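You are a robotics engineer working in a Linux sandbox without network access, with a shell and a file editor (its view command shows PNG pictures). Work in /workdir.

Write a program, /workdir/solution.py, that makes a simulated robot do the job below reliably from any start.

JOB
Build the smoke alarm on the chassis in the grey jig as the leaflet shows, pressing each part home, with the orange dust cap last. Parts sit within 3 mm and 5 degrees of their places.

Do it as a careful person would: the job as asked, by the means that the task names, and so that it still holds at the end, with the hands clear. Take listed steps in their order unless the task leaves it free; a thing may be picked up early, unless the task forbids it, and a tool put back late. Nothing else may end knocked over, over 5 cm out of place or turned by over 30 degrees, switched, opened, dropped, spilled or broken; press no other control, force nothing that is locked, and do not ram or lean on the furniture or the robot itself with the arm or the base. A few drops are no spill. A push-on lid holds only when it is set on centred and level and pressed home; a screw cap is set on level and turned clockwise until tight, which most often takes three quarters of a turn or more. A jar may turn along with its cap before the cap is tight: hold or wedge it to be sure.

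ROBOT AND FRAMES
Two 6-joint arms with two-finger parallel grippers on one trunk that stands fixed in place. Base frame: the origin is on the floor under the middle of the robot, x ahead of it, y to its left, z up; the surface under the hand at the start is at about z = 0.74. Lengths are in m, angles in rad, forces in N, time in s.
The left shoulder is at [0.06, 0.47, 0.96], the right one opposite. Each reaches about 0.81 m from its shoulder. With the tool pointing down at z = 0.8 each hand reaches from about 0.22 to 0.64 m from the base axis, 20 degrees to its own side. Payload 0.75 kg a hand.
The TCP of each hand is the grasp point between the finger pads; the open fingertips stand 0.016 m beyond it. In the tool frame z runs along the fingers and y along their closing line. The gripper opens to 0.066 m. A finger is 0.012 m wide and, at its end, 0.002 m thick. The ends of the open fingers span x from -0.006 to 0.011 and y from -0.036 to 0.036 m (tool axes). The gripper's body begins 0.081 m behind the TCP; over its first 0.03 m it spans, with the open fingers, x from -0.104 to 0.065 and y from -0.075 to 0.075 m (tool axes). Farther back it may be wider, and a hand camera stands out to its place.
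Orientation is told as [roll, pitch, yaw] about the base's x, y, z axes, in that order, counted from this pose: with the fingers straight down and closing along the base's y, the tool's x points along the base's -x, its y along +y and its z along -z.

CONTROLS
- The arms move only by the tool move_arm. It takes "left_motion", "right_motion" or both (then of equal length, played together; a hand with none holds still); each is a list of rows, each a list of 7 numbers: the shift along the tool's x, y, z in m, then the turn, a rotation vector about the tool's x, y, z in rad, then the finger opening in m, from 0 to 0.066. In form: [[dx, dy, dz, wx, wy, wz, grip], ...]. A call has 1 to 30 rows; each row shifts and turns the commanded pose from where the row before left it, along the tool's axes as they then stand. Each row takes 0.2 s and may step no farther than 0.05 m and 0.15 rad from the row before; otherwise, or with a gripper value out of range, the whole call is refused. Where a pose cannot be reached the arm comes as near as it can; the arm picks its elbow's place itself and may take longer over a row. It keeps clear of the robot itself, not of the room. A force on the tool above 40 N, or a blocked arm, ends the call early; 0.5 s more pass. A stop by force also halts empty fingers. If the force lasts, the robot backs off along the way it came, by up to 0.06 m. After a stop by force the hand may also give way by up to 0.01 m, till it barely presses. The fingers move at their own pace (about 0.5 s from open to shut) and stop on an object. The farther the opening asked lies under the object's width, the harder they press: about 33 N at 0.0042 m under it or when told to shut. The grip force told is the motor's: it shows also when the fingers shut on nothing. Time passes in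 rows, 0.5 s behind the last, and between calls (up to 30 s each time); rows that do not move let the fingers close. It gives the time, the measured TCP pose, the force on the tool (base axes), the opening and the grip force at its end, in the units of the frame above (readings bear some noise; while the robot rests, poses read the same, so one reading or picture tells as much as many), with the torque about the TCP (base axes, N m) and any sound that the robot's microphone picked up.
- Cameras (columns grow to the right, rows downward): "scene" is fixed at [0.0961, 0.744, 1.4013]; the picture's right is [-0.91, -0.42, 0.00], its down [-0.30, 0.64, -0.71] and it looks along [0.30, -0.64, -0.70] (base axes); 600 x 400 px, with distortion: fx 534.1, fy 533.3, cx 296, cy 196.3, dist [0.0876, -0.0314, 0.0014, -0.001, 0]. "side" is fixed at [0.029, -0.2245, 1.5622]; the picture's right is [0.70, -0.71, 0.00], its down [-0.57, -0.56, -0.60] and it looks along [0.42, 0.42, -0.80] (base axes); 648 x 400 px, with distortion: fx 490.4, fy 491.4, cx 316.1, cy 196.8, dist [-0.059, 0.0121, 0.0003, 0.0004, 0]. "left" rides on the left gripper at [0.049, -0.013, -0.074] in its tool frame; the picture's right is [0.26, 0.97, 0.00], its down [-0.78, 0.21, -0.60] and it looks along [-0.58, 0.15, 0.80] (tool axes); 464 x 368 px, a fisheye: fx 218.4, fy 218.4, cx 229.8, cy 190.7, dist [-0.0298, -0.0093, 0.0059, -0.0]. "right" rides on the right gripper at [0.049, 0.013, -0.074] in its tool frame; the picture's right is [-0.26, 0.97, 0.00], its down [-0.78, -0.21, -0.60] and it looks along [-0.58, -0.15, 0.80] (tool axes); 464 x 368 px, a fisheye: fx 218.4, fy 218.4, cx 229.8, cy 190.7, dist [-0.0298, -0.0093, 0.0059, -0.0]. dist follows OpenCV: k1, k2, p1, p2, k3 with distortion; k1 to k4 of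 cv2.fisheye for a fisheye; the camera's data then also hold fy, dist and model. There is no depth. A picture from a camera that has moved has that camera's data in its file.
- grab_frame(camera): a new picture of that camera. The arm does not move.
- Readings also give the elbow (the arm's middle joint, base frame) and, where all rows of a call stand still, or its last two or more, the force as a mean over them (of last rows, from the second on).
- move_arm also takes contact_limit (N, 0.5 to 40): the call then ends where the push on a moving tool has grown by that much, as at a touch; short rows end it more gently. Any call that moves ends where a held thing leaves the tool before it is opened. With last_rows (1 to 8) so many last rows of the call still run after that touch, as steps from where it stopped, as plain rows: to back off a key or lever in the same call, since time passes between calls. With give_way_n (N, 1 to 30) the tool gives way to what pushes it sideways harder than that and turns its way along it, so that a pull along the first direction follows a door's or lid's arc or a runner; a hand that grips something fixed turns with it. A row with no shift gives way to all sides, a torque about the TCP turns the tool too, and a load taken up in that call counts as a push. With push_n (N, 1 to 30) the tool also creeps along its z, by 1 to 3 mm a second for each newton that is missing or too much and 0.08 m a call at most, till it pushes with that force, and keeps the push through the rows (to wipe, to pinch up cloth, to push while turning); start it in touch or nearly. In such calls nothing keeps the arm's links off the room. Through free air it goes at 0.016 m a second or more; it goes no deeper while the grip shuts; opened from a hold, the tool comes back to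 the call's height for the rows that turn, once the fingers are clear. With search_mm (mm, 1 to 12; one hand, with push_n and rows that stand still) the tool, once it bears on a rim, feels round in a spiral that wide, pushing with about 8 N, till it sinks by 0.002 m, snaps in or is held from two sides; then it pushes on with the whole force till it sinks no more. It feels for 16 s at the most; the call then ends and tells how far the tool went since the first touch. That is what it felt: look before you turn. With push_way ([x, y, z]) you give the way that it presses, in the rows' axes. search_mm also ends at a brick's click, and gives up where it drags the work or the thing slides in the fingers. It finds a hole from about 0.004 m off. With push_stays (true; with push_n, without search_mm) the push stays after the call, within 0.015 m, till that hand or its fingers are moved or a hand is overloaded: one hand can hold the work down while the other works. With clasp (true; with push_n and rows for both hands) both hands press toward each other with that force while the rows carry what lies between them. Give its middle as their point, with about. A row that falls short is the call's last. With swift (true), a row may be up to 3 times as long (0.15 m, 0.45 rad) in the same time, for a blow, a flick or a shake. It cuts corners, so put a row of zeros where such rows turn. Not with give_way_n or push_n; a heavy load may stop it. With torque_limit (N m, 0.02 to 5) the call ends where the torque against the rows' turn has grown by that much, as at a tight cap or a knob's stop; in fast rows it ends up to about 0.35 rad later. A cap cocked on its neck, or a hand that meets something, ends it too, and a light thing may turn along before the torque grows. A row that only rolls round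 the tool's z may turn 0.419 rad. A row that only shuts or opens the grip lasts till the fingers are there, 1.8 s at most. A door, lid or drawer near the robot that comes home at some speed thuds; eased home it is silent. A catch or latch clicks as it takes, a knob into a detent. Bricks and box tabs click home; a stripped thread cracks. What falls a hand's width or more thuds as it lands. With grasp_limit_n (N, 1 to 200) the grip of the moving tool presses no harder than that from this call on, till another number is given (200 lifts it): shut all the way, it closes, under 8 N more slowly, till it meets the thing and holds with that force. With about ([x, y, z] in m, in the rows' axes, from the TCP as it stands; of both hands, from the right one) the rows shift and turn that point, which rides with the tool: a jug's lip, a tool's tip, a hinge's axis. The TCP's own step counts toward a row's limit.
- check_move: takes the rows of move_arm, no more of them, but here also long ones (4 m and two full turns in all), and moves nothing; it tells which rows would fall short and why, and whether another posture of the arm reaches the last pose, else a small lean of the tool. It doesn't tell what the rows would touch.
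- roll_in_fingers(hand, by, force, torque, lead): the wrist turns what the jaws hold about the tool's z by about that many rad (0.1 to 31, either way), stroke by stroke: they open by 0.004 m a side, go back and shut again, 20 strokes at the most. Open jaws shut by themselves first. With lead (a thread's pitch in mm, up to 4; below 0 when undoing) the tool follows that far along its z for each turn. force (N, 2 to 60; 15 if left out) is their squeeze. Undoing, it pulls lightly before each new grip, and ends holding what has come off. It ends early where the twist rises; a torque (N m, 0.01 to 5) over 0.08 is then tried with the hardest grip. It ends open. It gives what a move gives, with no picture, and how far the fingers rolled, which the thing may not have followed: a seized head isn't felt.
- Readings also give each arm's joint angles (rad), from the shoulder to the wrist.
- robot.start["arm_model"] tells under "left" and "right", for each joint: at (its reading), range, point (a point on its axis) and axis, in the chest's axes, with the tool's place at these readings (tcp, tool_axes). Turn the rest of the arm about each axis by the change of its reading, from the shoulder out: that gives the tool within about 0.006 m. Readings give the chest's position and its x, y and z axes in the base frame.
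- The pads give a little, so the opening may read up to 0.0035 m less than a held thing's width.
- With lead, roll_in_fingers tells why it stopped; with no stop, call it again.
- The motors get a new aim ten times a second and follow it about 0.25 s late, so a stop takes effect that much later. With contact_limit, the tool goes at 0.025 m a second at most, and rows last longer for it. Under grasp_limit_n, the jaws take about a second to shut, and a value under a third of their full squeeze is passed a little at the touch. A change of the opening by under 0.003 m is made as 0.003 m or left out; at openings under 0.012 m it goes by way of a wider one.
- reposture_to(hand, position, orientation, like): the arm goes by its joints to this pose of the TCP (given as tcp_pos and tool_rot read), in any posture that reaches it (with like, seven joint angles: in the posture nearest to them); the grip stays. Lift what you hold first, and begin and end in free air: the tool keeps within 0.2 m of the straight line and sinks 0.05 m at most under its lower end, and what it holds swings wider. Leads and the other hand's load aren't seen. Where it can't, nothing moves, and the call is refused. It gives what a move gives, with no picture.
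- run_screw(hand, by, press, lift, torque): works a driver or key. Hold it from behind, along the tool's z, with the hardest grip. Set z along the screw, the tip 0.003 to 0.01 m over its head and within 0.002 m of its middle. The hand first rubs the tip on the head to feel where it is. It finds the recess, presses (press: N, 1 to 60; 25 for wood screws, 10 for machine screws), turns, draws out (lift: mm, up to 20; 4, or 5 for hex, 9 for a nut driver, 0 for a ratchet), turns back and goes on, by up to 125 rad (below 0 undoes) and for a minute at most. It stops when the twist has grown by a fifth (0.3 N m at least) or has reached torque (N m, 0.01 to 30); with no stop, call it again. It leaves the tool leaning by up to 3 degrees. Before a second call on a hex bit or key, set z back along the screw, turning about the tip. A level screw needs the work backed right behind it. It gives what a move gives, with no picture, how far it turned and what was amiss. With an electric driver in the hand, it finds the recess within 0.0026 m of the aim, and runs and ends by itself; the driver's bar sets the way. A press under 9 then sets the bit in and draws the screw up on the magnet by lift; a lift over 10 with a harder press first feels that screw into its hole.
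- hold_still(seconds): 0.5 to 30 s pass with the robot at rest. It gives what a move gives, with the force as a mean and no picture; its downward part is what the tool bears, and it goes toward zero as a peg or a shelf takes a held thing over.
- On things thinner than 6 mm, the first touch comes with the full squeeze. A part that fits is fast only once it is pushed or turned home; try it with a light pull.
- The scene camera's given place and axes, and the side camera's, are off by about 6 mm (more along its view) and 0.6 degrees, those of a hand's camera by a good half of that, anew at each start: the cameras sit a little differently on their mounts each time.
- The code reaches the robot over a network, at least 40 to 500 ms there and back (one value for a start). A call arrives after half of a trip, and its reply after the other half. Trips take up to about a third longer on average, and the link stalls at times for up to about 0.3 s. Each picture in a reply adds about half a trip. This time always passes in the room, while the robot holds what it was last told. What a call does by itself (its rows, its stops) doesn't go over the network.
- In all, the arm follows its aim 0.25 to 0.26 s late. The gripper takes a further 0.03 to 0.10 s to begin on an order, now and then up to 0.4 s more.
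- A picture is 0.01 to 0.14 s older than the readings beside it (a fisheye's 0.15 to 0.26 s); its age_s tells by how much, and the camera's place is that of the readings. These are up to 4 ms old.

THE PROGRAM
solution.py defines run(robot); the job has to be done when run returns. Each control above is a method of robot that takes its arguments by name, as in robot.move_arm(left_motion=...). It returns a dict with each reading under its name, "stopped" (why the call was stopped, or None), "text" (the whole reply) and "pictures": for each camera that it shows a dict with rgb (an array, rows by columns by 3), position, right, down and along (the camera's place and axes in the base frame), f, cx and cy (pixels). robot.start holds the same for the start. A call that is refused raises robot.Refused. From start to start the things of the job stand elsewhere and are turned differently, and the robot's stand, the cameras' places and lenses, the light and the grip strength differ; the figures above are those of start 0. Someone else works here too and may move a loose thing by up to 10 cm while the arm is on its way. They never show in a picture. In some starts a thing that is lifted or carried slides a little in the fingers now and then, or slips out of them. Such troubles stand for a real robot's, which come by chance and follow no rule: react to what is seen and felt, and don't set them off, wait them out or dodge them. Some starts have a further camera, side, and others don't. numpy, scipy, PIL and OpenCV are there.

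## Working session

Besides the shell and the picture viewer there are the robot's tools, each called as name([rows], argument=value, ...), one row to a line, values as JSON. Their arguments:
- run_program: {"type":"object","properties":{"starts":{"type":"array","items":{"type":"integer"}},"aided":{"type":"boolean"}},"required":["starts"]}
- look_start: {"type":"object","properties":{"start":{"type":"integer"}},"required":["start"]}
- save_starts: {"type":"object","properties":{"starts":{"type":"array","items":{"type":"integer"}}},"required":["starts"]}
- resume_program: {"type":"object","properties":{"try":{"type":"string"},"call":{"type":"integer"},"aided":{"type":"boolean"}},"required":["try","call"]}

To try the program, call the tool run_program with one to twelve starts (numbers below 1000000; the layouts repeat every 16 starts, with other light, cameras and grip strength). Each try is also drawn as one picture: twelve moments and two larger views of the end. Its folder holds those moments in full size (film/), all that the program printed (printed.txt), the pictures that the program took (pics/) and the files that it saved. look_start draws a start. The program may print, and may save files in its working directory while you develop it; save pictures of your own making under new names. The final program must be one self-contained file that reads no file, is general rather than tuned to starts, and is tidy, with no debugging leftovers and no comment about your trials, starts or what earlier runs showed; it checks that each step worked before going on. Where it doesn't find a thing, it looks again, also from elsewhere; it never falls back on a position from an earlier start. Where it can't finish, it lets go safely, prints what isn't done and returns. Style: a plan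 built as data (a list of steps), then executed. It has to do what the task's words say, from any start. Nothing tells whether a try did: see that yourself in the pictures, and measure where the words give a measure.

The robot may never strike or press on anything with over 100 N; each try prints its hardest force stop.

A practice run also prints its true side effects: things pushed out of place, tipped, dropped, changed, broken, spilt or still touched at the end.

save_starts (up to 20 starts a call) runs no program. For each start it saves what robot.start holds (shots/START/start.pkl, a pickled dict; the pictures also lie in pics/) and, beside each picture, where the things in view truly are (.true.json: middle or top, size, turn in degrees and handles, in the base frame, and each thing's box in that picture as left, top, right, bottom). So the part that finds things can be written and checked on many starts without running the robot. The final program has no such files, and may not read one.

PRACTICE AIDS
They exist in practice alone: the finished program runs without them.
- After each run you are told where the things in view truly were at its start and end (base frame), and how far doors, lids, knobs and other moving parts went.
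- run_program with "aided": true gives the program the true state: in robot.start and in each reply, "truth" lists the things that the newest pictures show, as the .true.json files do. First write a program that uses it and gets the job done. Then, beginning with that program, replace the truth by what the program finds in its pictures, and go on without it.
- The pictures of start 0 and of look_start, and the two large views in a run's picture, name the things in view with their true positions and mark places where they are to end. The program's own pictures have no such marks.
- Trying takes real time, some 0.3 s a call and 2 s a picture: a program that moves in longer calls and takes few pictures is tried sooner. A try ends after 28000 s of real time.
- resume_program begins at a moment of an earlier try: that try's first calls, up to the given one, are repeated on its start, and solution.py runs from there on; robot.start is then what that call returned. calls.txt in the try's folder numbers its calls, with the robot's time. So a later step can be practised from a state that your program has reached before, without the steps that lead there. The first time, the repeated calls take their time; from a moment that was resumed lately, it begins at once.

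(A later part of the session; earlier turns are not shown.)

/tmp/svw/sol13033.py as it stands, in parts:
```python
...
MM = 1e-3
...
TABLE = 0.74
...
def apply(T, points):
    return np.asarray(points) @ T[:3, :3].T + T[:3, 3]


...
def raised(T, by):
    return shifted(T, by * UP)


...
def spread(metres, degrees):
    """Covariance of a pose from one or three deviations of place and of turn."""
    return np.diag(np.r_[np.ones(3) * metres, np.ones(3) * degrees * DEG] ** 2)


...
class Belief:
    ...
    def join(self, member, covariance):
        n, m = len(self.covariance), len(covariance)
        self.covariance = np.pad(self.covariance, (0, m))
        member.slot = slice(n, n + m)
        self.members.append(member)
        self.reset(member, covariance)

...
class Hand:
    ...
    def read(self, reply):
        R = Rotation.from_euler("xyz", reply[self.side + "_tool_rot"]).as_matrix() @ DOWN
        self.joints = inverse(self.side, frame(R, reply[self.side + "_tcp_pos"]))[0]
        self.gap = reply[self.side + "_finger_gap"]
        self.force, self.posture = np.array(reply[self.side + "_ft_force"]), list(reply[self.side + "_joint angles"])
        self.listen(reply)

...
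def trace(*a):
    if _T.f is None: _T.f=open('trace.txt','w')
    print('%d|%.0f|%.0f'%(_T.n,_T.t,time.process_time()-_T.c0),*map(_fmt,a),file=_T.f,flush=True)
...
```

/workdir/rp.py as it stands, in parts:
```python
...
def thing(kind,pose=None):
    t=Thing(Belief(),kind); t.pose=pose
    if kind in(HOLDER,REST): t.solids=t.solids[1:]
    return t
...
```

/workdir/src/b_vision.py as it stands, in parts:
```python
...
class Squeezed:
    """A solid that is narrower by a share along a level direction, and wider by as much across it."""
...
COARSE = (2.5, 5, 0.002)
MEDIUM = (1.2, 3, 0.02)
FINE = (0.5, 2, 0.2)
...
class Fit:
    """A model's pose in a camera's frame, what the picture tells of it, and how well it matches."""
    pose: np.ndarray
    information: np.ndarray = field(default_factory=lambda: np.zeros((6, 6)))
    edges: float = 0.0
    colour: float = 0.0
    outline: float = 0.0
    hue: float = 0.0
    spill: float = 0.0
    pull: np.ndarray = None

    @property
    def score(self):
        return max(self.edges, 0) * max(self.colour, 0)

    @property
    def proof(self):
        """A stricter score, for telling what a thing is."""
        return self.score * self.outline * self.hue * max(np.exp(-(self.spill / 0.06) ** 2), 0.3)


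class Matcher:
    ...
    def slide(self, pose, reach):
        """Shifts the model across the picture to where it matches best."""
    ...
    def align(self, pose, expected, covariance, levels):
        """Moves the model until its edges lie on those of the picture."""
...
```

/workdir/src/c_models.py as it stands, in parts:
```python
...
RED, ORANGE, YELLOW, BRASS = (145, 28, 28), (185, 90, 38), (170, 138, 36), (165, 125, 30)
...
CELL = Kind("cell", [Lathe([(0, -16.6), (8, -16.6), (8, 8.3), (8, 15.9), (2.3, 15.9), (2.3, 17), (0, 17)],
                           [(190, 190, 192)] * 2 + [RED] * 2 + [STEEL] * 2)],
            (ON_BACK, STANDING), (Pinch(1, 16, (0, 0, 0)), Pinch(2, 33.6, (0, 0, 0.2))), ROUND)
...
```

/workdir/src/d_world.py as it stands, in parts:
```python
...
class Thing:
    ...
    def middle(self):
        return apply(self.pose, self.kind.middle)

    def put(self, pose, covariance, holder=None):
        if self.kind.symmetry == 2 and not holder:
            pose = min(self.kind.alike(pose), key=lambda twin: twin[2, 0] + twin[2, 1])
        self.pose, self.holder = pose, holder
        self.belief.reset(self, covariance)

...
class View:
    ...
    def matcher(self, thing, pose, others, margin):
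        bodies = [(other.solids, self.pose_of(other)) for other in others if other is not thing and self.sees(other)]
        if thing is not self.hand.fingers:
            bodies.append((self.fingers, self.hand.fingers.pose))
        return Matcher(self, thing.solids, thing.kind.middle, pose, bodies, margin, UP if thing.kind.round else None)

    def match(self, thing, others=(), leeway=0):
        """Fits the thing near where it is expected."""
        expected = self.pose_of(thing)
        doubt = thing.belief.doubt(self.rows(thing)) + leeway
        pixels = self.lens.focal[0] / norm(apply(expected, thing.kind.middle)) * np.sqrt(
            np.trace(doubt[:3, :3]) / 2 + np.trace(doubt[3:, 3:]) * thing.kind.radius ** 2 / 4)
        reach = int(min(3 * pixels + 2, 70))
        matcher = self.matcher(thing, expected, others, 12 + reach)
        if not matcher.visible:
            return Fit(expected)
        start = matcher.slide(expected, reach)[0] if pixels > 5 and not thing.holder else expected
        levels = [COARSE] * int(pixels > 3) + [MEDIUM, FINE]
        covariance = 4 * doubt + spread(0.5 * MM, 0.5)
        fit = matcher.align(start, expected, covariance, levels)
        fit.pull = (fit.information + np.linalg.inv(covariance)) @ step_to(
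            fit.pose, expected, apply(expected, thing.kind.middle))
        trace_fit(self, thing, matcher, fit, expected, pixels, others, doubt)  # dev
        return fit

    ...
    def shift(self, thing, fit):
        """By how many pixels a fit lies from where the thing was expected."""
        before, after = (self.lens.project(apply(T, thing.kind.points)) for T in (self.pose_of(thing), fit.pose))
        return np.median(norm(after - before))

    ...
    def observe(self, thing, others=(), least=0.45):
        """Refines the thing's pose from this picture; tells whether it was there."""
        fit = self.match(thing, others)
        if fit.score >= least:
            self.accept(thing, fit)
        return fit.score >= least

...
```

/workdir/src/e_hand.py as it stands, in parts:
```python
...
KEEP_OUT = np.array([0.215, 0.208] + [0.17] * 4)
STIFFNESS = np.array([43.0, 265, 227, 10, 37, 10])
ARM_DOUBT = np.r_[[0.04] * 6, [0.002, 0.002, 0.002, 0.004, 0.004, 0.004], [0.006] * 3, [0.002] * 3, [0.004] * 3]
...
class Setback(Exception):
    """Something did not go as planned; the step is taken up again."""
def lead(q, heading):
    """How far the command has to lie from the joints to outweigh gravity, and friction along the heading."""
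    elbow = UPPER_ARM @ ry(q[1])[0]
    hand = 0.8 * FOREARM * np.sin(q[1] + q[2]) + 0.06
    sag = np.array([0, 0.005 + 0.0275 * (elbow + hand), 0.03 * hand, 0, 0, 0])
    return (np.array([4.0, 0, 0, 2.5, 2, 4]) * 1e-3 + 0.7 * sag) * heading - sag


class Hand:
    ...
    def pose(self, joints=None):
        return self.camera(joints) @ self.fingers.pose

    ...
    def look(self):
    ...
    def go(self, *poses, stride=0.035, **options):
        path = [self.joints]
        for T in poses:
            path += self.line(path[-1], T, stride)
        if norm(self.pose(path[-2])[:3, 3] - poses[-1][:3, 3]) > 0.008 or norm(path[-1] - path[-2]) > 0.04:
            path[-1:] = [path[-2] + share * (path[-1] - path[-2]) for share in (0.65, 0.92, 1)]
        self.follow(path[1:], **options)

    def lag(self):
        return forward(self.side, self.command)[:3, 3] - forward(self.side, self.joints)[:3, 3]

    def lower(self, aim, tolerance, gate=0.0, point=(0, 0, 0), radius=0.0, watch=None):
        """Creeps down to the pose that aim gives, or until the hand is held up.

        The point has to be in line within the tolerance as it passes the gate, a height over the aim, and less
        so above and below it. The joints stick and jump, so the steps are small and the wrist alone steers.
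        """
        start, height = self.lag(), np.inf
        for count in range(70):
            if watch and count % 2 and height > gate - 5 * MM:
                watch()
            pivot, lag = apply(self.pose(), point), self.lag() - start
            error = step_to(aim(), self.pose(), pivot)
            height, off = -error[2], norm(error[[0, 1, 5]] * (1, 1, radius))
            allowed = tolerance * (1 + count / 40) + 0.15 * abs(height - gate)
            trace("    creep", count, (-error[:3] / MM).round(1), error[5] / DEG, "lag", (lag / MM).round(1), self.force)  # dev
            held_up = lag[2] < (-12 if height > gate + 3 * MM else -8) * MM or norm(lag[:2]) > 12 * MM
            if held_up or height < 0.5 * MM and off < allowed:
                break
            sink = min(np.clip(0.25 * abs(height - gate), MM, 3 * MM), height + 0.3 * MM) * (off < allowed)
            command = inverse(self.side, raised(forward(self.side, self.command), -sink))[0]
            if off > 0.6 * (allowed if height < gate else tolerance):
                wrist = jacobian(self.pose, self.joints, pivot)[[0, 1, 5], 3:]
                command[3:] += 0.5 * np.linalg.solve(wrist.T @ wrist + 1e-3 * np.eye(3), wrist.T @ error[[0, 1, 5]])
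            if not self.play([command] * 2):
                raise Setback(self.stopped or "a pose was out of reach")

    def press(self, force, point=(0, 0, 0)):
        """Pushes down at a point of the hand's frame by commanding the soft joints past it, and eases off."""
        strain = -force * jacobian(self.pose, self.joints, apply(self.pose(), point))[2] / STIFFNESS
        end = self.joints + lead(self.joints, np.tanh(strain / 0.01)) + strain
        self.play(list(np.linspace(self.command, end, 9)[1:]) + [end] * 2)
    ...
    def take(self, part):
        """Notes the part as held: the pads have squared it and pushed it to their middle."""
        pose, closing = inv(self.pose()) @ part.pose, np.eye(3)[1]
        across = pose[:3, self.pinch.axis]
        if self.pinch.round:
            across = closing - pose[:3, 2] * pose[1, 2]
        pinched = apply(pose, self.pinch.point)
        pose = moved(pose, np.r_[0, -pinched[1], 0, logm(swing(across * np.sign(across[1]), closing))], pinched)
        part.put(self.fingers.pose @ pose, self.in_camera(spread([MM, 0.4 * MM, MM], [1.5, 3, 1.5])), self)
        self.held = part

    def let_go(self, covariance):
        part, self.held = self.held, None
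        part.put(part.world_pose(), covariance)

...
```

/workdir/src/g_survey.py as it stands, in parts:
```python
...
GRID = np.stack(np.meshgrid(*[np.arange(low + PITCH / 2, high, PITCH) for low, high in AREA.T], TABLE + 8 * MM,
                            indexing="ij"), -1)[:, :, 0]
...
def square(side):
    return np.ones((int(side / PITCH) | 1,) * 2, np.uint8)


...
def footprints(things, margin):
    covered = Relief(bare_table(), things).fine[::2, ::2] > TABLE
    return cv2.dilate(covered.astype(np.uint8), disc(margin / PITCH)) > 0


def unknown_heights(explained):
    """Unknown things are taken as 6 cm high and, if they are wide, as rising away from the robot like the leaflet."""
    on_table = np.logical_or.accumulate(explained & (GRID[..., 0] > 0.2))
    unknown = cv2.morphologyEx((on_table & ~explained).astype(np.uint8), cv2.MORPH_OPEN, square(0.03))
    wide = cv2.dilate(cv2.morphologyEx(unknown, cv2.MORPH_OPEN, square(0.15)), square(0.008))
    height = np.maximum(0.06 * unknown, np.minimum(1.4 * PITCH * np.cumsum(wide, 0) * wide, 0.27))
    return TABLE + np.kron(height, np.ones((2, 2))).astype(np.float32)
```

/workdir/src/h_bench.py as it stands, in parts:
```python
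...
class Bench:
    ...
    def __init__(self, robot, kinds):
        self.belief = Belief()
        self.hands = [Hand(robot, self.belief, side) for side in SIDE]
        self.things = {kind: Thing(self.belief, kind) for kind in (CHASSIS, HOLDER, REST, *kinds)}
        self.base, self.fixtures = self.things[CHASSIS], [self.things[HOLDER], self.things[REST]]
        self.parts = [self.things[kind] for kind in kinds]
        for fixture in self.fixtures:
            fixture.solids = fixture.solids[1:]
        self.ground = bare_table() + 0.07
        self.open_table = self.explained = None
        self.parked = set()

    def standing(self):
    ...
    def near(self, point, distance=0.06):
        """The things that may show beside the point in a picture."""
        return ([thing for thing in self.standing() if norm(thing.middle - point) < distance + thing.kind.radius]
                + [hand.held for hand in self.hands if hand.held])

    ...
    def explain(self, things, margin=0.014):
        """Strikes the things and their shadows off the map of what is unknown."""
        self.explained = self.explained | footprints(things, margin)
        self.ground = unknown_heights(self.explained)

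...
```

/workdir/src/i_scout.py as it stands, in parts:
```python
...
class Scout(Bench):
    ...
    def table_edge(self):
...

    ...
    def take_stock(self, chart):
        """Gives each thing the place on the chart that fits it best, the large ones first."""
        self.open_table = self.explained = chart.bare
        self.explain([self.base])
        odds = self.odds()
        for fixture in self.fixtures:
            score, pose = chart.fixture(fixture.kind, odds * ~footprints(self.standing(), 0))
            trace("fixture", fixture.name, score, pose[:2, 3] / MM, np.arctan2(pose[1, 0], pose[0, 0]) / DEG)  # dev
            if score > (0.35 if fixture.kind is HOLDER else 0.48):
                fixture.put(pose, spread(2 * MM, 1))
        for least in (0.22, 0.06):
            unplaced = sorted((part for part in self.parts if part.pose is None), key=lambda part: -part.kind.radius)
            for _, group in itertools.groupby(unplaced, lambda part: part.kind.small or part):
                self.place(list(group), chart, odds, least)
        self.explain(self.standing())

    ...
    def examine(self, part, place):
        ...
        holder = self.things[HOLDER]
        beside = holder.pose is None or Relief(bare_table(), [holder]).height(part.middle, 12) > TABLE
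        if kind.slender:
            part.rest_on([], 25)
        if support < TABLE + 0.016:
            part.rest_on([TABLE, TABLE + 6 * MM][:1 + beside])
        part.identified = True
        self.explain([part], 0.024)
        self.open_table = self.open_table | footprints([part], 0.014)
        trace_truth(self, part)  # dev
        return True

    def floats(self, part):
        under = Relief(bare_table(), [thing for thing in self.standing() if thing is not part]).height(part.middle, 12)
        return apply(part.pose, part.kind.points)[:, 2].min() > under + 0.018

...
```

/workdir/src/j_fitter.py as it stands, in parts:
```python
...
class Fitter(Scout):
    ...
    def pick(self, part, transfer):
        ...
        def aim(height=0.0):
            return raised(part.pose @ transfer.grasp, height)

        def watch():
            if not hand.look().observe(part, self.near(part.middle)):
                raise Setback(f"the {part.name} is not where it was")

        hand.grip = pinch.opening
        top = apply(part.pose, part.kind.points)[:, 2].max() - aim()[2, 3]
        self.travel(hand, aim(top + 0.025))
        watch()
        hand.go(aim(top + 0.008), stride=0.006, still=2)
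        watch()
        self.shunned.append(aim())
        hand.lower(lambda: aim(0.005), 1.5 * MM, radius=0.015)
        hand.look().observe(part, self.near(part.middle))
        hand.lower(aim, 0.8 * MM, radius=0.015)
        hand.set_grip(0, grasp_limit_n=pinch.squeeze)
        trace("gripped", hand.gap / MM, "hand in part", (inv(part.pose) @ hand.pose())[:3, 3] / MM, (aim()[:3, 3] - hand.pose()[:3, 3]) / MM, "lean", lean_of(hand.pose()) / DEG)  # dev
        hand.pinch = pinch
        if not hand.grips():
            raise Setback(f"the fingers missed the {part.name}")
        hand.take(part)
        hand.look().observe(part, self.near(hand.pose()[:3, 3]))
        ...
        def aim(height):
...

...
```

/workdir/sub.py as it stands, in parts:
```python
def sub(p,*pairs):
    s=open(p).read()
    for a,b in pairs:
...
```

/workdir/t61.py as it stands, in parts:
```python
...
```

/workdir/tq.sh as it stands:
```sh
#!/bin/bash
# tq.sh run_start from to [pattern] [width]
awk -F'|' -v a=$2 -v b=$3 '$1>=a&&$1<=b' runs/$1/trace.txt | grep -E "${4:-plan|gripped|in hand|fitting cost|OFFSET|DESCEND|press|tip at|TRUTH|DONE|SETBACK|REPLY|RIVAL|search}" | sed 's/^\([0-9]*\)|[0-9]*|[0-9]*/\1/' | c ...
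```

```bash
cd /workdir; cat sub.py; python t61.py 'runs/029_*' sensor emitter horn cell chamber 2>&1 | cut -c1-230 | head -90
```

```text
def sub(p,*pairs):
    s=open(p).read()
    for a,b in pairs:
        assert s.count(a)==1,(p,a,s.count(a))
        s=s.replace(a,b)
    open(p,'w').write(s)
def between(p,a,b,new):
    s=open(p).read(); i=s.index(a); j=s.index(b,i)
    open(p,'w').write(s[:i]+new+s[j:])
42 L21 92 [0.4 -0.2 0.3]/[-0.2 -0.2 0.8] t2 P13 [0.2 0.0 -0.3]/[-0.4 -0.5 -0.2] t4 SNAP
43 L0 83 [0.5 -0.7 1.7]/[-0.3 -1.5 1.7] t2 P13 [0.2 -0.6 0.1]/[-0.4 -0.5 0.7] t2 SNAP
44 L0 83 [0.6 -0.7 1.2]/[0.1 -1.0 0.7] t1 P13 [0.4 -0.8 1.2]/[1.1 -1.1 0.7] t1 P20 [0.4 -0.7 0.0]/[0.0 -0.1 0.6] t1 SNAP
45 L0 78 [-0.2 -0.5 1.4]/[0.0 0.9 1.7] t1 P13 [-0.3 -0.4 0.6]/[0.0 -0.2 0.7] t2 P20 [0.0 -0.7 -0.7]/[0.9 -0.2 -0.3] t2 SNAP
46 L23 88 [0.1 -0.4 -0.7]/[-0.1 -0.4 0.7] t2 P13 [0.3 -0.2 -0.6]/[0.1 -0.2 0.7] t1 P20 [0.1 0.0 -1.9]/[-0.4 0.2 -0.3] t5 SNAP
47 L1 91 [0.4 -1.0 -0.1]/[-0.1 -0.5 0.4] t1 P13 [0.4 -0.9 -0.1]/[-0.0 0.5 0.4] t1 P20 [0.2 -1.1 -1.3]/[1.0 -0.6 -0.6] t0 SNAP
48 L22 87 [-0.3 -0.1 1.2]/[0.9 -0.2 0.8] t1 P13 [-0.1 0.0 1.9]/[1.1 -0.9 1.8] t2 P20 [0.0 0.6 1.2]/[0.4 0.6 0.9] t5 P27 [0.1 1.3 0.9]/[-0.3 1.0 0.9] t6
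49 L4 91 [0.4 -0.9 1.4]/[1.0 -0.1 1.8] t0 P13 [-0.1 -0.7 0.8]/[1.0 -1.1 2.8] t1 P20 [0.2 -0.6 -0.7]/[0.9 -0.2 0.8] t1 SNAP
50 L17 110 [0.4 -1.2 1.6]/[1.0 -1.2 2.4] t2 P13 [1.1 -1.9 3.0]/[0.2 -1.0 3.3] t3 S [0.5 -1.7 -1.4]/[0.5 -0.3 -0.7] t4 SNAP
54 L0 87 [1.0 0.0 0.7]/[-0.2 -0.1 1.5] t1 P13 [0.4 0.6 0.3]/[-0.1 -0.0 0.4] t1 P20 [0.4 0.5 -0.6]/[-0.0 -0.0 -0.6] t1 SNAP
55 L1 109 [1.4 -1.1 2.1]/[0.6 -2.8 7.5] t1 P13 [4.0 -2.0 0.8]/[1.6 -2.8 4.5] t1 P20 [6.3 -2.9 4.8]/[5.6 -3.6 10.4] t1
55 L2 130 [1.6 0.9 -2.4]/[-0.3 0.3 0.1] t1 P13 [2.4 0.9 -3.0]/[-0.1 0.4 0.0] t1 P20 [2.3 0.9 -2.8]/[0.0 0.4 0.0] t1 P27 [2.4 0.9 -2.9]/[0.1 0.4 0.0] t1
56 L17 93 [0.8 0.3 0.6]/[-0.4 0.0 0.5] t1 P13 [0.3 0.2 -0.4]/[0.4 -0.7 -0.5] t2 SNAP
```

```bash
cd /workdir; for w in chamber horn cell; do python t61.py 'runs/029_*' $w | sed -E 's/ t[0-9]+//g' | cut -c1-200; echo; done
```

```text
42 L23 206 [0.9 -0.6 3.4]/[-0.1 0.7 3.0] P13 [-0.6 2.4 1.8]/[0.2 2.1 2.0] P20 [-0.6 2.6 1.6]/[-0.4 1.5 2.1] P27 [-2.0 9.8 -6.7]/[-0.1 2.2 0.1] SNAP
42 L19 230 [0.1 -0.0 7.1]/[0.0 0.9 4.1]
42 L17 244 [-2.0 -1.0 -1.5]/[-2.2 -0.3 3.9] P13 [-2.4 -0.4 -0.6]/[-1.3 -0.2 4.0] P20 [-2.6 0.3 0.2]/[-1.2 -0.1 2.9] P27 [-3.7 1.9 1.1]/[-1.2 0.0 2.9]
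42 L22 310 [-1.7 0.8 -6.0]/[24.7 70.7 -11.0] P13 [-2.7 4.8 -9.7]/[23.9 74.1 -13.0] P20 [-4.3 8.6 -11.0]/[22.1 78.6 -14.1] P27 [-5.5 12.6 -12.3]/[20.4 82.0 -14.0]
43 L2 209 [0.4 -0.9 1.2]/[-0.1 -0.4 1.0] P13 [0.4 -0.9 1.0]/[-0.1 -0.4 1.1] P20 [-0.3 -0.2 0.3]/[-0.1 -0.4 1.0] SNAP
45 L4 208 [0.7 -0.1 3.1]/[2.0 0.0 2.9] P13 [1.6 0.8 2.8]/[2.0 1.1 2.9] S [1.1 1.9 3.4]/[1.7 2.5 2.9]
45 L2 228 [0.3 -0.4 3.6]/[0.9 0.0 3.0] P13 [1.2 -0.2 3.5]/[1.0 0.1 3.0] S [1.3 0.5 2.5]/[2.2 0.8 3.0] P20 [1.1 1.1 2.4]/[2.2 1.8 3.0] P27 [0.4 3.1 -1.8]/[1.2 3.1 3.0]
45 L7 264 [2.2 -0.3 3.4]/[2.8 -0.1 4.2] P13 [3.3 -0.4 4.2]/[2.8 -0.1 5.2] S [2.7 1.7 2.6]/[3.1 2.8 3.2] P20 [1.9 3.2 2.7]/[2.1 3.0 4.2] P27 [0.9 5.4 -2.0]/[2.2 4.2 3.2]
45 L16 291 [-0.3 -0.6 2.5]/[0.1 -1.2 1.0] P13 [-1.6 1.4 1.3]/[0.1 0.1 0.1] SNAP
46 L33 288 [0.3 0.6 2.9]/[-0.5 -0.9 6.4] P13 [-0.8 -1.2 3.9]/[-0.5 -2.2 6.3] S [1.4 1.6 1.3]/[-0.1 -0.9 4.3] P20 [0.3 -1.6 0.2]/[0.2 -1.4 4.3] SNAP
47 L24 198 [-0.5 0.2 3.9]/[0.0 1.0 4.3] P13 [-0.9 2.8 4.3]/[0.0 2.3 4.4] S [0.3 -0.6 -0.1]/[0.5 0.7 0.3] SNAP
48 L4 206 [0.1 -0.4 1.7]/[0.0 -1.2 1.9] P13 [0.2 -0.1 1.3]/[1.1 -0.2 1.0] P20 [-0.6 0.7 0.3]/[0.2 0.1 -0.1] SNAP
49 L15 212 [0.1 -0.7 1.3]/[0.9 -1.2 0.8] P13 [-0.4 0.1 0.9]/[0.0 0.0 -0.1] SNAP
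50 L13 232 [0.4 0.8 1.4]/[-0.2 1.3 0.8] P13 [-0.1 -0.9 1.6]/[0.9 0.1 0.8] P20 [-0.5 -1.6 0.9]/[0.3 -0.1 0.8] SNAP
54 L0 213 [1.6 -0.7 4.3]/[1.6 -1.3 4.2] P13 [1.8 -1.6 4.2]/[1.6 -2.4 4.3] S [1.9 -2.8 3.3]/[1.9 -2.6 3.3]
54 L3 239 [0.8 -0.2 3.7]/[0.9 -0.2 4.3] P13 [1.5 0.7 3.0]/[2.1 1.1 3.4] S [3.7 -1.5 3.3]/[3.4 -1.3 4.4] P20 [4.0 -1.4 2.5]/[3.6 -2.2 4.3] P27 [4.6 -0.5 0.7]/[3.7 -1.0 3.4]
54 L6 287 [-0.3 0.3 2.4]/[1.1 -0.1 1.5] P13 [-1.7 -0.0 0.3]/[-0.2 -0.3 0.5] SNAP
55 L23 270 [-0.1 0.0 4.3]/[0.4 0.6 4.1] P13 [-0.4 3.5 4.1]/[-0.6 4.0 3.1] S [1.8 0.2 3.6]/[1.7 0.6 4.1]
55 L25 293 [0.3 -0.3 3.7]/[0.3 -0.4 3.4] P13 [-0.0 0.9 3.7]/[-0.5 1.9 3.4] S [-0.1 -0.9 0.2]/[0.2 -0.8 1.4] P20 [-0.5 0.3 0.3]/[-0.6 0.4 1.5] P27 [-2.1 8.4 -6.9]/[0.6 0.1 1.5]
55 L8 314 [1.9 -1.5 23.1]/[2.5 0.5 17.5]
55 L7 328 [0.8 -0.2 9.1]/[0.7 2.7 4.4]
55 L7 343 [-0.9 -1.9 5.3]/[-0.6 0.6 1.4] P13 [-0.8 -1.8 5.2]/[-0.4 -0.3 1.4] S [-1.6 -2.1 3.9]/[-0.6 -0.5 0.4] SNAP
56 L14 304 [1.3 1.2 1.0]/[0.0 0.3 1.6] P13 [1.4 0.6 0.2]/[0.2 1.2 0.7] P20 [0.6 0.1 -0.8]/[0.2 0.0 -0.3] SNAP

42 L30 177 [0.7 -0.5 1.1]/[0.3 -0.7 0.9] P13 [0.9 -0.1 1.2]/[-0.5 0.4 1.0] P20 [-1.0 3.5 -3.9]/[-0.4 0.8 -0.1] SNAP
43 L15 179 [-0.1 -0.5 0.8]/[-0.8 0.2 0.7] P13 [-0.4 -0.3 -0.6]/[-1.0 -0.0 -0.4] SNAP
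45 L8 177 [-0.2 0.3 2.0]/[0.2 -0.1 0.8] P13 [-0.1 0.3 2.1]/[-0.8 0.9 0.8] S [0.8 -0.1 1.2]/[1.6 0.6 0.8] P20 [-0.2 -0.1 0.2]/[-0.5 0.6 -0.1] SNAP
46 L22 235 [-0.4 -0.4 0.7]/[-1.7 -12.9 4.4] P13 [0.0 -6.7 1.2]/[-3.9 -12.0 7.4] P20 [-4.8 -14.3 -4.8]/[-9.1 -16.3 2.5] P27 [-12.6 -27.1 -18.2]/[-16.4 -29.4 -10.3]
46 L22 260 [0.9 0.9 1.0]/[0.1 -0.5 3.2] P13 [-0.7 -1.1 0.1]/[-1.0 -0.6 1.2] SNAP
47 L4 173 [0.8 0.2 0.5]/[0.4 0.6 0.9] P13 [1.2 -0.0 0.1]/[1.5 0.6 0.9] P20 [0.7 -0.0 -1.0]/[0.5 -0.4 -0.1] SNAP
48 L7 180 [0.8 -0.4 0.4]/[0.6 -0.6 0.5] P13 [0.3 -0.1 -0.1]/[-0.3 -0.6 0.4] SNAP
49 L3 186 [1.0 -0.1 0.2]/[1.3 -0.5 0.6] P13 [0.6 0.1 -1.0]/[0.2 -0.5 -0.3] SNAP
50 L15 202 [0.3 0.1 1.4]/[0.0 -0.6 2.0] P13 [0.3 0.1 2.0]/[0.1 0.4 1.0] S [0.5 1.3 -0.1]/[0.6 -0.3 0.1] SNAP
54 L7 176 [1.5 -0.7 1.7]/[0.1 -1.4 3.4] P13 [1.0 -0.3 -0.3]/[0.1 -0.3 0.4] P20 [0.7 0.0 -1.8]/[-0.9 -0.3 -0.6] SNAP
55 L4 243 [1.2 -0.4 -0.7]/[-0.1 0.5 0.3] P13 [0.9 -0.3 -1.9]/[-0.1 -0.5 -0.8] SNAP
56 L12 280 [-0.0 0.1 1.3]/[-0.5 -0.4 0.3] P13 [-0.1 0.0 1.2]/[0.5 0.6 0.3] P20 [-0.5 -0.3 0.6]/[0.4 -0.4 0.3] SNAP

42 L16 153 [0.8 -0.2 2.3]/[-0.5 0.4 2.7] P13 [0.9 0.4 -1.7]/[-0.5 0.3 -0.3] SNAP
43 L4 153 [0.5 -0.5 0.6]/[0.4 -0.8 0.9] SNAP
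45 L1 137 [0.2 -0.6 6.4]/[-0.5 -0.2 4.6] P13 [-0.2 -0.1 1.1]/[-0.5 0.8 -1.5] SNAP
46 L23 185 [1.5 -0.7 11.2]/[-0.4 -0.8 5.9] P13 [1.4 0.5 11.2]/[-0.4 0.2 5.8] S [1.7 0.9 9.4]/[-0.4 0.2 4.9]
46 L17 214 [0.0 -0.8 5.2]/[-0.7 0.0 8.4] P13 [-3.1 0.6 0.5]/[-0.7 0.1 3.4] SNAP
47 L8 151 [0.8 -0.3 -2.1]/[0.3 -0.6 -0.1] SNAP
48 L2 158 [0.2 -0.7 -0.5]/[0.5 -0.6 -1.2] SNAP
49 L4 163 [-0.1 -0.5 3.3]/[-0.3 -0.6 3.4] P13 [-0.4 0.1 -0.0]/[-0.3 -0.6 -0.6] SNAP
50 L20 172 [0.4 0.6 3.2]/[-0.0 0.4 3.3] P13 [1.1 -1.3 4.7]/[-1.0 -1.6 5.3] SNAP
54 L7 153 [-0.4 -0.5 0.6]/[-0.5 0.5 0.0] SNAP
55 L4 211 [1.0 -0.3 3.3]/[-0.7 -0.5 5.1] P13 [0.5 0.2 -1.8]/[-0.6 0.5 0.1] SNAP
56 L16 158 [-0.2 0.6 4.7]/[-0.5 0.5 4.0] P13 [-0.2 -0.6 -0.5]/[-1.4 -0.5 -1.1] SNAP
```

```bash
cd /workdir; cat > ed1.py <<'E'
from sub import *
sub('src/e_hand.py',
 ('STIFFNESS = np.array([43.0, 265, 227, 10, 37, 10])','STIFFNESS = np.array([77.0, 216, 220, 46, 76, 10])'),
 ('''        so above and below it. The joints stick and jump, so the steps are small and the wrist alone steers.
        """
        start, height = self.lag(), np.inf
''','''        so above and below it. The joints stick and jump, so the steps are small and the wrist alone steers.
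        How far the command leads shoulder and elbow on the way tells where it lies more exactly.
        """
        start, origin, height, leads = self.lag(), self.joints, np.inf, []
'''),
 ('''                break
            sink =''','''                break
            if lag[2] > -2.5 * MM:
                leads.append(self.command - self.joints)
            sink ='''),
 ('''                raise Setback(self.stopped or "a pose was out of reach")
''','''                raise Setback(self.stopped or "a pose was out of reach")
        if len(leads) > 6:
            surplus = np.mean(leads, 0) - lead(self.joints, np.tanh((self.joints - origin) / 0.01))
            self.command = self.command - surplus * (0, 1, 1, 0, 0, 0)
            trace("    rebase", surplus * 1e3)  # dev
'''),
 ('''        """Notes the part as held: the pads have squared it and pushed it to their middle."""''',
  '''        """Notes the part as held: the pads have squared it, pushed it to their middle and squeezed a thin wall."""'''),
 ('''        self.held = part

    def let_go(self, covariance):
        part, self.held = self.held, None
''','''        if self.pinch.thin_walled:
            part.solids = [Squeezed(solid, pose[1, :3], MM / part.kind.radius) for solid in part.kind.solids]
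        self.held = part

    def let_go(self, covariance):
        part, self.held = self.held, None
        part.solids = part.kind.solids
'''))
sub('src/c_models.py',('[(190, 190, 192)] * 2 + [RED] * 2','[0.8, (190, 190, 192)] + [RED] * 2'))
sub('src/d_world.py',
 ('''        start = matcher.slide(expected, reach)[0] if pixels > 5 and not thing.holder else expected
        levels = [COARSE] * int(pixels > 3) + [MEDIUM, FINE]
        covariance = 4 * doubt + spread(0.5 * MM, 0.5)
        fit = matcher.align(start, expected, covariance, levels)
''','''        start = matcher.slide(expected, reach)[0] if pixels > 5 and not thing.holder else expected
        covariance = 4 * doubt + spread(0.5 * MM, 0.5)
        fit = matcher.align(start, expected, covariance, [COARSE] * int(pixels > 3) + [MEDIUM, FINE])
        if pixels > 3 and (fit.score < 0.6 or thing.holder and self.shift(thing, fit) > 2):
            fit = max(fit, matcher.align(expected, expected, covariance, [MEDIUM, FINE]), key=lambda fit: fit.score)
'''))
sub('src/g_survey.py',
 ('''def unknown_heights(explained):''','''def unknown_heights(explained, table=False):'''),
 ('''    on_table = np.logical_or.accumulate(explained & (GRID[..., 0] > 0.2))
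    unknown = cv2.morphologyEx((on_table & ~explained).astype(np.uint8), cv2.MORPH_OPEN, square(0.03))
    wide = cv2.dilate(cv2.morphologyEx(unknown, cv2.MORPH_OPEN, square(0.15)), square(0.008))
''','''    behind = np.logical_or.accumulate(explained & (GRID[..., 0] > 0.2))
    unknown = cv2.morphologyEx(((behind | table) & ~explained).astype(np.uint8), cv2.MORPH_OPEN, square(0.03))
    wide = cv2.dilate(cv2.morphologyEx(unknown & behind, cv2.MORPH_OPEN, square(0.15)), square(0.008))
'''))
sub('src/h_bench.py',
 ('''        self.open_table = self.explained = None
''','''        self.open_table = self.explained = None
        self.table_top = False
'''),
 ('unknown_heights(self.explained)','unknown_heights(self.explained, self.table_top)'))
sub('src/i_scout.py',
 ('''        self.open_table = self.explained = chart.bare
''','''        self.open_table = self.explained = chart.bare
        self.table_top = chart.seen & (GRID[..., 0] > self.table_edge() + 0.02)
'''),
 ('''        self.open_table = self.open_table | footprints([part], 0.014)
''','''        if part.bottom < TABLE + 2.5 * MM:
            self.open_table = self.open_table | footprints([part], 0.014)
'''),
 ('apply(part.pose, part.kind.points)[:, 2].min() > under','part.bottom > under'))
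sub('src/d_world.py',
 ('''    def put(self, pose, covariance, holder=None):''','''    @property
    def bottom(self):
        return apply(self.pose, self.kind.points)[:, 2].min()

    @property
    def top(self):
        return apply(self.pose, self.kind.points)[:, 2].max()

    def put(self, pose, covariance, holder=None):'''))
sub('src/j_fitter.py',
 ('''            if not hand.look().observe(part, self.near(part.middle)):
''','''            if not hand.look().observe(part, self.near(part.middle), least=0.3):
'''),
 ('''        top = apply(part.pose, part.kind.points)[:, 2].max() - aim()[2, 3]
''','''        self.shunned.append(aim())
        top = part.top - aim()[2, 3]
'''),
 ('''        self.shunned.append(aim())
        hand.lower(''','''        hand.lower('''),
 ('''        top = apply(part.pose, part.kind.points)[:, 2].max()
        hand.go(raised(hand.pose(), max(top - hand.pose()[2, 3], 0) + 0.02)''','''        hand.go(raised(hand.pose(), max(part.top - hand.pose()[2, 3], 0) + 0.02)'''))
E
python ed1.py; sed -n '/class Squeezed/,/^class Canvas/p' src/b_vision.py | head -14
```

```text
class Squeezed:
    """A solid that is narrower by a share along a level direction, and wider by as much across it."""

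    def __init__(self, solid, direction, share):
        across = np.cross(UP, direction)
        stretch = np.eye(3) + share * (np.outer(across, across) - np.outer(direction, direction))
        self.solid, self.back = solid, np.linalg.inv(stretch).astype(np.float32)
        self.colours, self.polished, self.points = solid.colours, solid.polished, solid.points @ stretch

    def hits(self, eye, rays):
        return self.solid.hits(self.back @ eye, self.back @ rays)


class Canvas:
```

```bash
cd /workdir; grep -h REPLY runs/02[5-9]_*/trace.txt | sed -E 's/^[0-9|]+ //; s/-?[0-9.]+/N/g' | cut -c1-170 | sort | uniq -c | sort -rn | head -20; python - <<'E'
import glob,re,collections
C=collections.Counter()
for f in sorted(glob.glob('/workdir/runs/02[5-9]_*/trace.txt')):
    L=open(f).read().split('\n'); phase=None
    for i,l in enumerate(L):
        for w in ('plan ','gripped','put down','DESCEND','tip at','DONE','SETBACK','DEPTH','fitting cost','TRUTH'):
            if ' '+w in l: phase=w
        if 'REPLY' in l and re.search('snap|click|pop',l):
            C[phase,re.search('snap|click|pop',l).group()]+=1
            if phase not in('DESCEND','tip at','DEPTH'): print(f[14:26],l[:100],phase)
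print(C)
E
```

```text
    126 REPLY heard: snap
     28 REPLY the left tool went since the first touch: [N, N, N]
      6 REPLY the right tool went since the first touch: [N, N, N]
      6 REPLY the left tool went since the first touch: [N, N, N] / heard: snap / stopped in row N (left hand): it sank and bears again, or is held from two sides; the commanded 
      5 REPLY the left tool went since the first touch: [N, N, N] / stopped in row N (left hand): it sank and bears again, or is held from two sides; the commanded pose is now th
      4 REPLY heard: pop
      3 REPLY left hand out of reach, approached as far as the arm can: row N (row N: joint N at its end (N is at the shoulder); short by N m and N rad) / the left tool went sinc
      2 REPLY the right tool went since the first touch: [N, N, N] / heard: snap / stopped in row N (right hand): it sank and bears again, or is held from two sides; the commande
      2 REPLY the left tool went since the first touch: [N, N, N] / heard: pop
      2 REPLY heard: thud
      1 REPLY stopped in row N (left hand): the force on the tool passed its limit at N N (the readings are from after the stop); the commanded pose is now the measured one
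029_start42/ 287|1760|234 REPLY heard: pop put down
029_start55/ 476|2316|306 REPLY heard: snap TRUTH
Counter({('DESCEND', 'snap'): 57, ('tip at', 'snap'): 41, ('DEPTH', 'snap'): 36, ('DEPTH', 'pop'): 4, ('put down', 'pop'): 1, ('tip at', 'pop'): 1, ('TRUTH', 'snap'): 1})
```

```bash
cd /workdir; ./tq.sh 029_start55 440 480 'plan|gripped|OFFSET|DESCEND|press|tip at|TRUTH|DONE|SETBACK|REPLY|DEPTH| mv ' 150 | tail -22; grep -B6 -A3 "heard: pop" runs/02[5-9]_*/trace.txt | grep -vE "creep|  fit " | cut -c1-150 | head -50
```

```text
464 OFFSET [1.44 0.89 25.69] 1.19 False
465 OFFSET [-2.55 0.83 20.12] 1.81 False
466 OFFSET [-0.66 0.28 20.01] 1.51 False
467 OFFSET [-0.41 -0.15 19.64] 1.57 False
468 OFFSET [-0.19 -0.47 19.04] 1.63 False
469 OFFSET [-0.08 -0.78 17.86] 1.69 False
470 OFFSET [0.63 -1.92 17.08] 1.87 False
471 OFFSET [1.21 0.1 3.83] 1.13 False
471 press 8 [-3.7 8.1 10.5]
472 DEPTH [1.28 1.96 0.07] False
472     mv l 4 [473.6 93.9 89.5] err [-0.2 1.3 0.2] [-0.1 -0.3 0.7] F [0.6 -1.3 -3.6]
472     mv l 6 [451.6 69.9 128.2] err [0.3 -0.6 0.7] [0 -0.3 0.4] F [4.1 -4.6 -1.7]
473     mv l 9 [479.5 101.6 121.5] err [1 0.5 0.8] [0.2 -0.4 -0.3] F [8.3 -6.2 -1.8]
474 TRUTH dust cap [470 89 59] -161 0 est-truth [0.6 0.9 1.5] z axis [-0.01 -0.01 1]
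474     mv l 8 [470.7 91.9 89.4] err [-1.3 1.9 -3.5] [0.2 0.6 0.5] F [-5.5 5.7 0.3]
475     mv l 3 [475.4 88.5 82.4] err [3.5 -1.5 3.5] [-0.5 -0.5 -0.2] F [1.4 -0.4 2.3]
476 REPLY heard: snap
476 tip at [0.67 -0.26 -2.82] lean 0.65
476     mv l 4 [471.8 90.5 99.1] err [-0.2 -0.1 0.5] [0.2 0.2 0.1] F [0.1 0.7 -3.3]
476 DONE dust cap True
476 TRUTH dust cap [470 90 58] -161 0 est-truth [-0.1 -0.8 -0.4] z axis [-0 -0.02 1]
476     mv l 19 [328.3 396.7 222.6] err [-1.8 -3.2 2.6] [-0.5 -0.4 -0.3] F [2.2 -1.9 1.2]
runs/026_start40/trace.txt-147|875|126   truth blue emitter [528 -56 35] 89 4 est-truth [-1 -0.6 -1.8] z axis [0 -0.08 1]
runs/026_start40/trace.txt-147|879|126 press 26 [17.7 10.3 26.5]
runs/026_start40/trace.txt-148|881|127 DEPTH [0.74 1.82 2.8] False
runs/026_start40/trace.txt-148|881|127   truth blue emitter [527 -60 34] 84 9 est-truth [-0.3 -0.5 -1.2] z axis [0.06 -0.16 0.99]
runs/026_start40/trace.txt:148|885|127 REPLY heard: pop
runs/026_start40/trace.txt-148|885|127     mv r 5 [521.1 -66.3 43.8] err [-8.8 -8.8 -15] [-1.8 2.3 -1.1] F [0 -0.4 -2.8]
runs/026_start40/trace.txt-148|888|127     mv r 8 [428.4 -74.4 45.2] err [-4 -8.2 -7.4] [-1.6 2 -1.4] F [0 1.2 3.1]
--
runs/026_start41/trace.txt-209|963|150 REPLY heard: snap
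runs/026_start41/trace.txt-209|963|150 press 26 [15.2 3.9 24]
runs/026_start41/trace.txt-210|964|150 DEPTH [-0.2 0.34 -1.83] True
runs/026_start41/trace.txt-210|964|150   truth horn [519 -90 30] 17 3 est-truth [-1.7 -0.2 -2.5] z axis [-0.04 0.01 1]
runs/026_start41/trace.txt:210|967|150 REPLY heard: pop
runs/026_start41/trace.txt-210|968|150     mv r 4 [493.4 -76.5 47.6] err [-17 12.1 -6.9] [0.1 1.3 0.9] F [2.2 2.2 -3.2]
runs/026_start41/trace.txt-210|968|150 DONE horn True
runs/026_start41/trace.txt-210|968|150 TRUTH horn [499 -92 37] 61 6 est-truth [9.8 -3.5 -7.6] z axis [-0.01 0.01 1]
--
runs/029_start42/trace.txt:287|1760|234 REPLY heard: pop
runs/029_start42/trace.txt-287|1764|234     mv r 5 [410.2 2.2 41.3] err [-2.9 -5.1 -9.3] [-0.7 0.9 -0.4] F [3.4 9.5 -5]
runs/029_start42/trace.txt-287|1768|234     mv r 13 [426 -20.7 71.8] err [1.8 -5.3 -8.6] [-0.5 0.7 -0.5] F [8.7 8.4 -2.1]
runs/029_start42/trace.txt-288|1768|235   recognise smoke chamber [[0.91 0.75] [0.68 0.54] [0.78 0.64]]
--
runs/029_start45/trace.txt-208|1212|153   truth smoke chamber [522 140 38] 180 3 est-truth [-1.3 -0.1 0.2] z axis [0.01 0.01 1]
runs/029_start45/trace.txt-208|1216|153 press 13 [-3.5 2.8 14.6]
runs/029_start45/trace.txt-209|1217|154 DEPTH [1.63 0.75 2.78] False
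runs/029_start45/trace.txt-209|1217|154   truth smoke chamber [522 141 38] 179 3 est-truth [-0.4 -0.3 -0.1] z axis [0.01 -0 1]
runs/029_start45/trace.txt:209|1236|154 REPLY the left tool went since the first touch: [-0.0041, 0.0041, -0.0004] / heard: pop
runs/029_start45/trace.txt-209|1236|154 seek 16.25 [2.4 -4.8 8.9] False
runs/029_start45/trace.txt-209|1236|154 reposture [4.72 -3.07 13.99] [-0.4 -0.5 -0.3]
--
runs/029_start46/trace.txt-128|921|121 tip at [-0.05 -0.16 -2.39] lean 14.96
runs/029_start46/trace.txt-128|924|121 press 13 [8.5 -8.2 13.8]
runs/029_start46/trace.txt-128|926|121 tip at [-2.84 1 -1.03] False
runs/029_start46/trace.txt:128|929|121 REPLY heard: pop
runs/029_start46/trace.txt-128|929|121 press 20 [0.5 -0.9 18]
runs/029_start46/trace.txt-128|930|121 tip at [-7.12 3.41 -2.66] False
runs/029_start46/trace.txt-128|934|121     mv l 4 [510.7 36.3 68.5] err [-0.7 0.7 -0.8] [0.3 0.3 -0] F [0.3 0.6 -3.4]
--
runs/029_start56/trace.txt-421|2092|335   truth cover [521 -61 49] -90 1 est-truth [1 -0.5 -2.6] z axis [0 -0.03 1]
runs/029_start56/trace.txt-421|2095|335 press 8 [2.7 -2.6 7.6]
runs/029_start56/trace.txt-422|2096|336 DEPTH [2.05 -1.8 6.6] False
runs/029_start56/trace.txt-422|2096|336   truth cover [521 -61 50] -90 1 est-truth [1.4 -0.7 -1.7] z axis [0.02 -0.03 1]
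runs/029_start56/trace.txt:422|2114|336 REPLY the left tool went since the first touch: [0.0019, 0.0023, -0.0019] / heard: pop
runs/029_start56/trace.txt-422|2114|336 seek 10 [7.6 -11.2 7.2] False
runs/029_start56/trace.txt-422|2114|336 reposture [3.24 -4.24 16.92] [-2.4 2.8 2.4]
```

```bash
cd /workdir; ls runs/029_start45/pics | head -12; python - <<'E'
import glob,re
for f in sorted(glob.glob('/workdir/runs/02[6-9]_*/trace.txt')):
    L=open(f).read().split('\n')
    for i,l in enumerate(L):
        if ' seek ' in l:
            b=[x for x in L[max(i-6,0):i] if 'DEPTH' in x or 'OFFSET' in x]; a=[k for k in range(i,min(i+9,len(L))) if 'DEPTH' in L[k]]
            rep=[x for x in L[i-2:i] if 'since' in x]
            g=lambda x:re.search(r'\[.*?\]',x).group()
            if a and b: print(f[14:17],f[23:25],' '.join(L[a[0]+1].split()[2:4]).split('[')[0].split()[-1][:6],g(b[-1]),'->',g(L[a[0]]),'went',[round(float(v)*1e3,1) for v in g(rep[0][rep[0].index('since'):])[1:-1].split(',')] if rep else None,' '.join(re.findall('snap|pop|sank|reach|drag|slid',rep[0])) if rep else '', 'dt',int(l.split('|')[1])-int(b[-1].split('|')[1]))
E
```

```text
000_left.json
000_left.png
000_right.json
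000_right.png
000_scene.json
000_scene.png
000_side.json
000_side.png
002_left.json
002_left.png
005_left.json
005_left.png
026 33 sensor [1.04 0.29 -0.48] -> [1.11 0.48 -0.48] went [-0.6, 2.3, -0.3]  dt 18
026 35 sensor [0.15 -0.98 0.27] -> [0.39 -0.39 0.37] went [-0.7, 2.3, -0.2]  dt 18
026 35 chambe [-0.74 1.12 4.32] -> [3.86 -1.94 3.3] went [0.3, 0.3, -0.5] sank dt 8
026 35 chambe [0.27 -0.81 1.22] -> [1.42 -2.3 -0.22] went [0.0, 0.0, -0.9] snap sank dt 11
026 36 sensor [0.29 0.47 1.17] -> [5.77 2.69 2.08] went [0.4, -0.6, -0.3]  dt 19
026 36 chambe [0.3 0.04 2.9] -> [0.37 1.42 1.65] went [-1.2, 0.6, -0.8]  dt 19
026 36 cover [-1.81 5.42 3.36] -> [3.26 -1.77 0.21] went [0.6, -0.1, -0.5]  dt 20
026 37 sensor [0.85 0.06 0.13] -> [1.2 0.45 0.03] went [-0.3, 2.5, -0.2]  dt 19
026 37 horn [0.76 -0.4 0.33] -> [1.7 -1.47 -0.76] went [0.1, -0.4, -0.9]  dt 19
026 37 chambe [-0.26 1.17 3.88] -> [-0.08 -0.44 -0.23] went [-0.3, -0.4, -3.9] snap sank dt 10
026 38 sensor [0.62 0.2 1.07] -> [0.57 0.52 0.44] went [-1.2, 2.4, -0.3]  dt 19
026 39 sensor [0.48 -0.88 1.59] -> [0.52 -0.26 0.69] went [-0.5, 2.3, 0.0]  dt 19
026 39 chambe [-1.29 2.03 3.95] -> [-0.13 -0.6 -0.13] went [0.6, -0.3, -1.8] snap sank dt 11
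026 40 emitte [0.29 0.54 2.53] -> [1.49 5.1 3.1] went [-1.9, 1.6, 0.0]  dt 19
026 40 horn [0.7 -0.01 1.12] -> [0.18 -0.62 1.09] went [-2.4, -2.4, -0.6]  dt 19
026 41 sensor [1.58 -0.13 1.56] -> [2.84 0.18 -1.77] went [-1.7, -1.4, -3.7] snap sank dt 9
026 41 horn [-0.07 0.34 1.02] -> [0.71 1.38 0.22] went [-1.9, 0.3, -0.6]  dt 18
026 41 cap [0.71 0.63 4.65] -> [5.5 -1.72 0.62] went [-0.7, 0.0, -4.2] reach snap sank dt 19
029 44 emitte [4.62 -2.96 6.3] -> [10.25 -6.35 2.49] went [0.8, -0.6, -1.3]  dt 20
029 45 horn [-0.15 0.32 2.15] -> [0.78 -0.14 1.21] went [-0.1, 1.8, -0.9]  dt 19
029 45 chambe [1.63 0.75 2.78] -> [1.07 1.9 3.37] went [-4.1, 4.1, -0.4] pop dt 19
029 45 chambe [1.21 -0.2 3.51] -> [1.29 0.52 2.53] went [-0.8, 2.6, -0.7]  dt 20
029 45 chambe [3.33 -0.36 4.15] -> [2.71 1.7 2.61] went [-1.6, 4.4, -0.4]  dt 19
029 45 pipe [0.49 -1.71 6.58] -> [2.23 -2.21 2.18] went [-1.0, 2.7, -0.3]  dt 20
029 46 cell [1.4 0.45 11.22] -> [1.66 0.92 9.38] went [-0.3, 2.1, -1.4]  dt 20
029 46 chambe [-0.81 -1.25 3.93] -> [1.39 1.63 1.29] went [0.2, 0.2, -0.4]  dt 19
029 46 screen [1.62 -1.64 22.17] -> [2.79 -6.41 13.81] went [-0.1, -2.5, -6.7] sank dt 7
029 47 chambe [-0.89 2.77 4.27] -> [0.3 -0.63 -0.09] went [-1.0, -0.7, -4.5] snap sank dt 20
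029 50 sensor [1.11 -1.91 2.97] -> [0.45 -1.7 -1.35] went [-3.0, 2.7, -4.3] snap sank dt 11
029 50 horn [0.32 0.11 2.05] -> [0.45 1.3 -0.05] went [-2.4, -0.9, -1.4] snap sank dt 16
029 54 chambe [1.8 -1.55 4.18] -> [1.89 -2.78 3.28] went [-1.3, 0.7, -0.2] sank dt 11
029 54 chambe [1.49 0.67 2.95] -> [3.69 -1.48 3.26] went [-0.7, 0.2, -0.3] sank dt 10
029 54 pipe [-0.54 0.12 3.52] -> [0.3 -0.22 2.71] went [0.5, 2.0, -0.7]  dt 20
029 55 chambe [-0.41 3.55 4.11] -> [1.81 0.22 3.59] went [-0.2, -0.6, -0.6] sank dt 13
029 55 chambe [-0.04 0.86 3.66] -> [-0.12 -0.94 0.21] went [-2.3, 0.7, -4.1]  dt 18
029 55 chambe [-0.84 -1.76 5.22] -> [-1.63 -2.07 3.86] went [0.0, 1.1, -1.1] snap sank dt 18
029 56 cover [2.05 -1.8 6.6] -> [8.16 -6.91 3.44] went [1.9, 2.3, -1.9] pop dt 18
```

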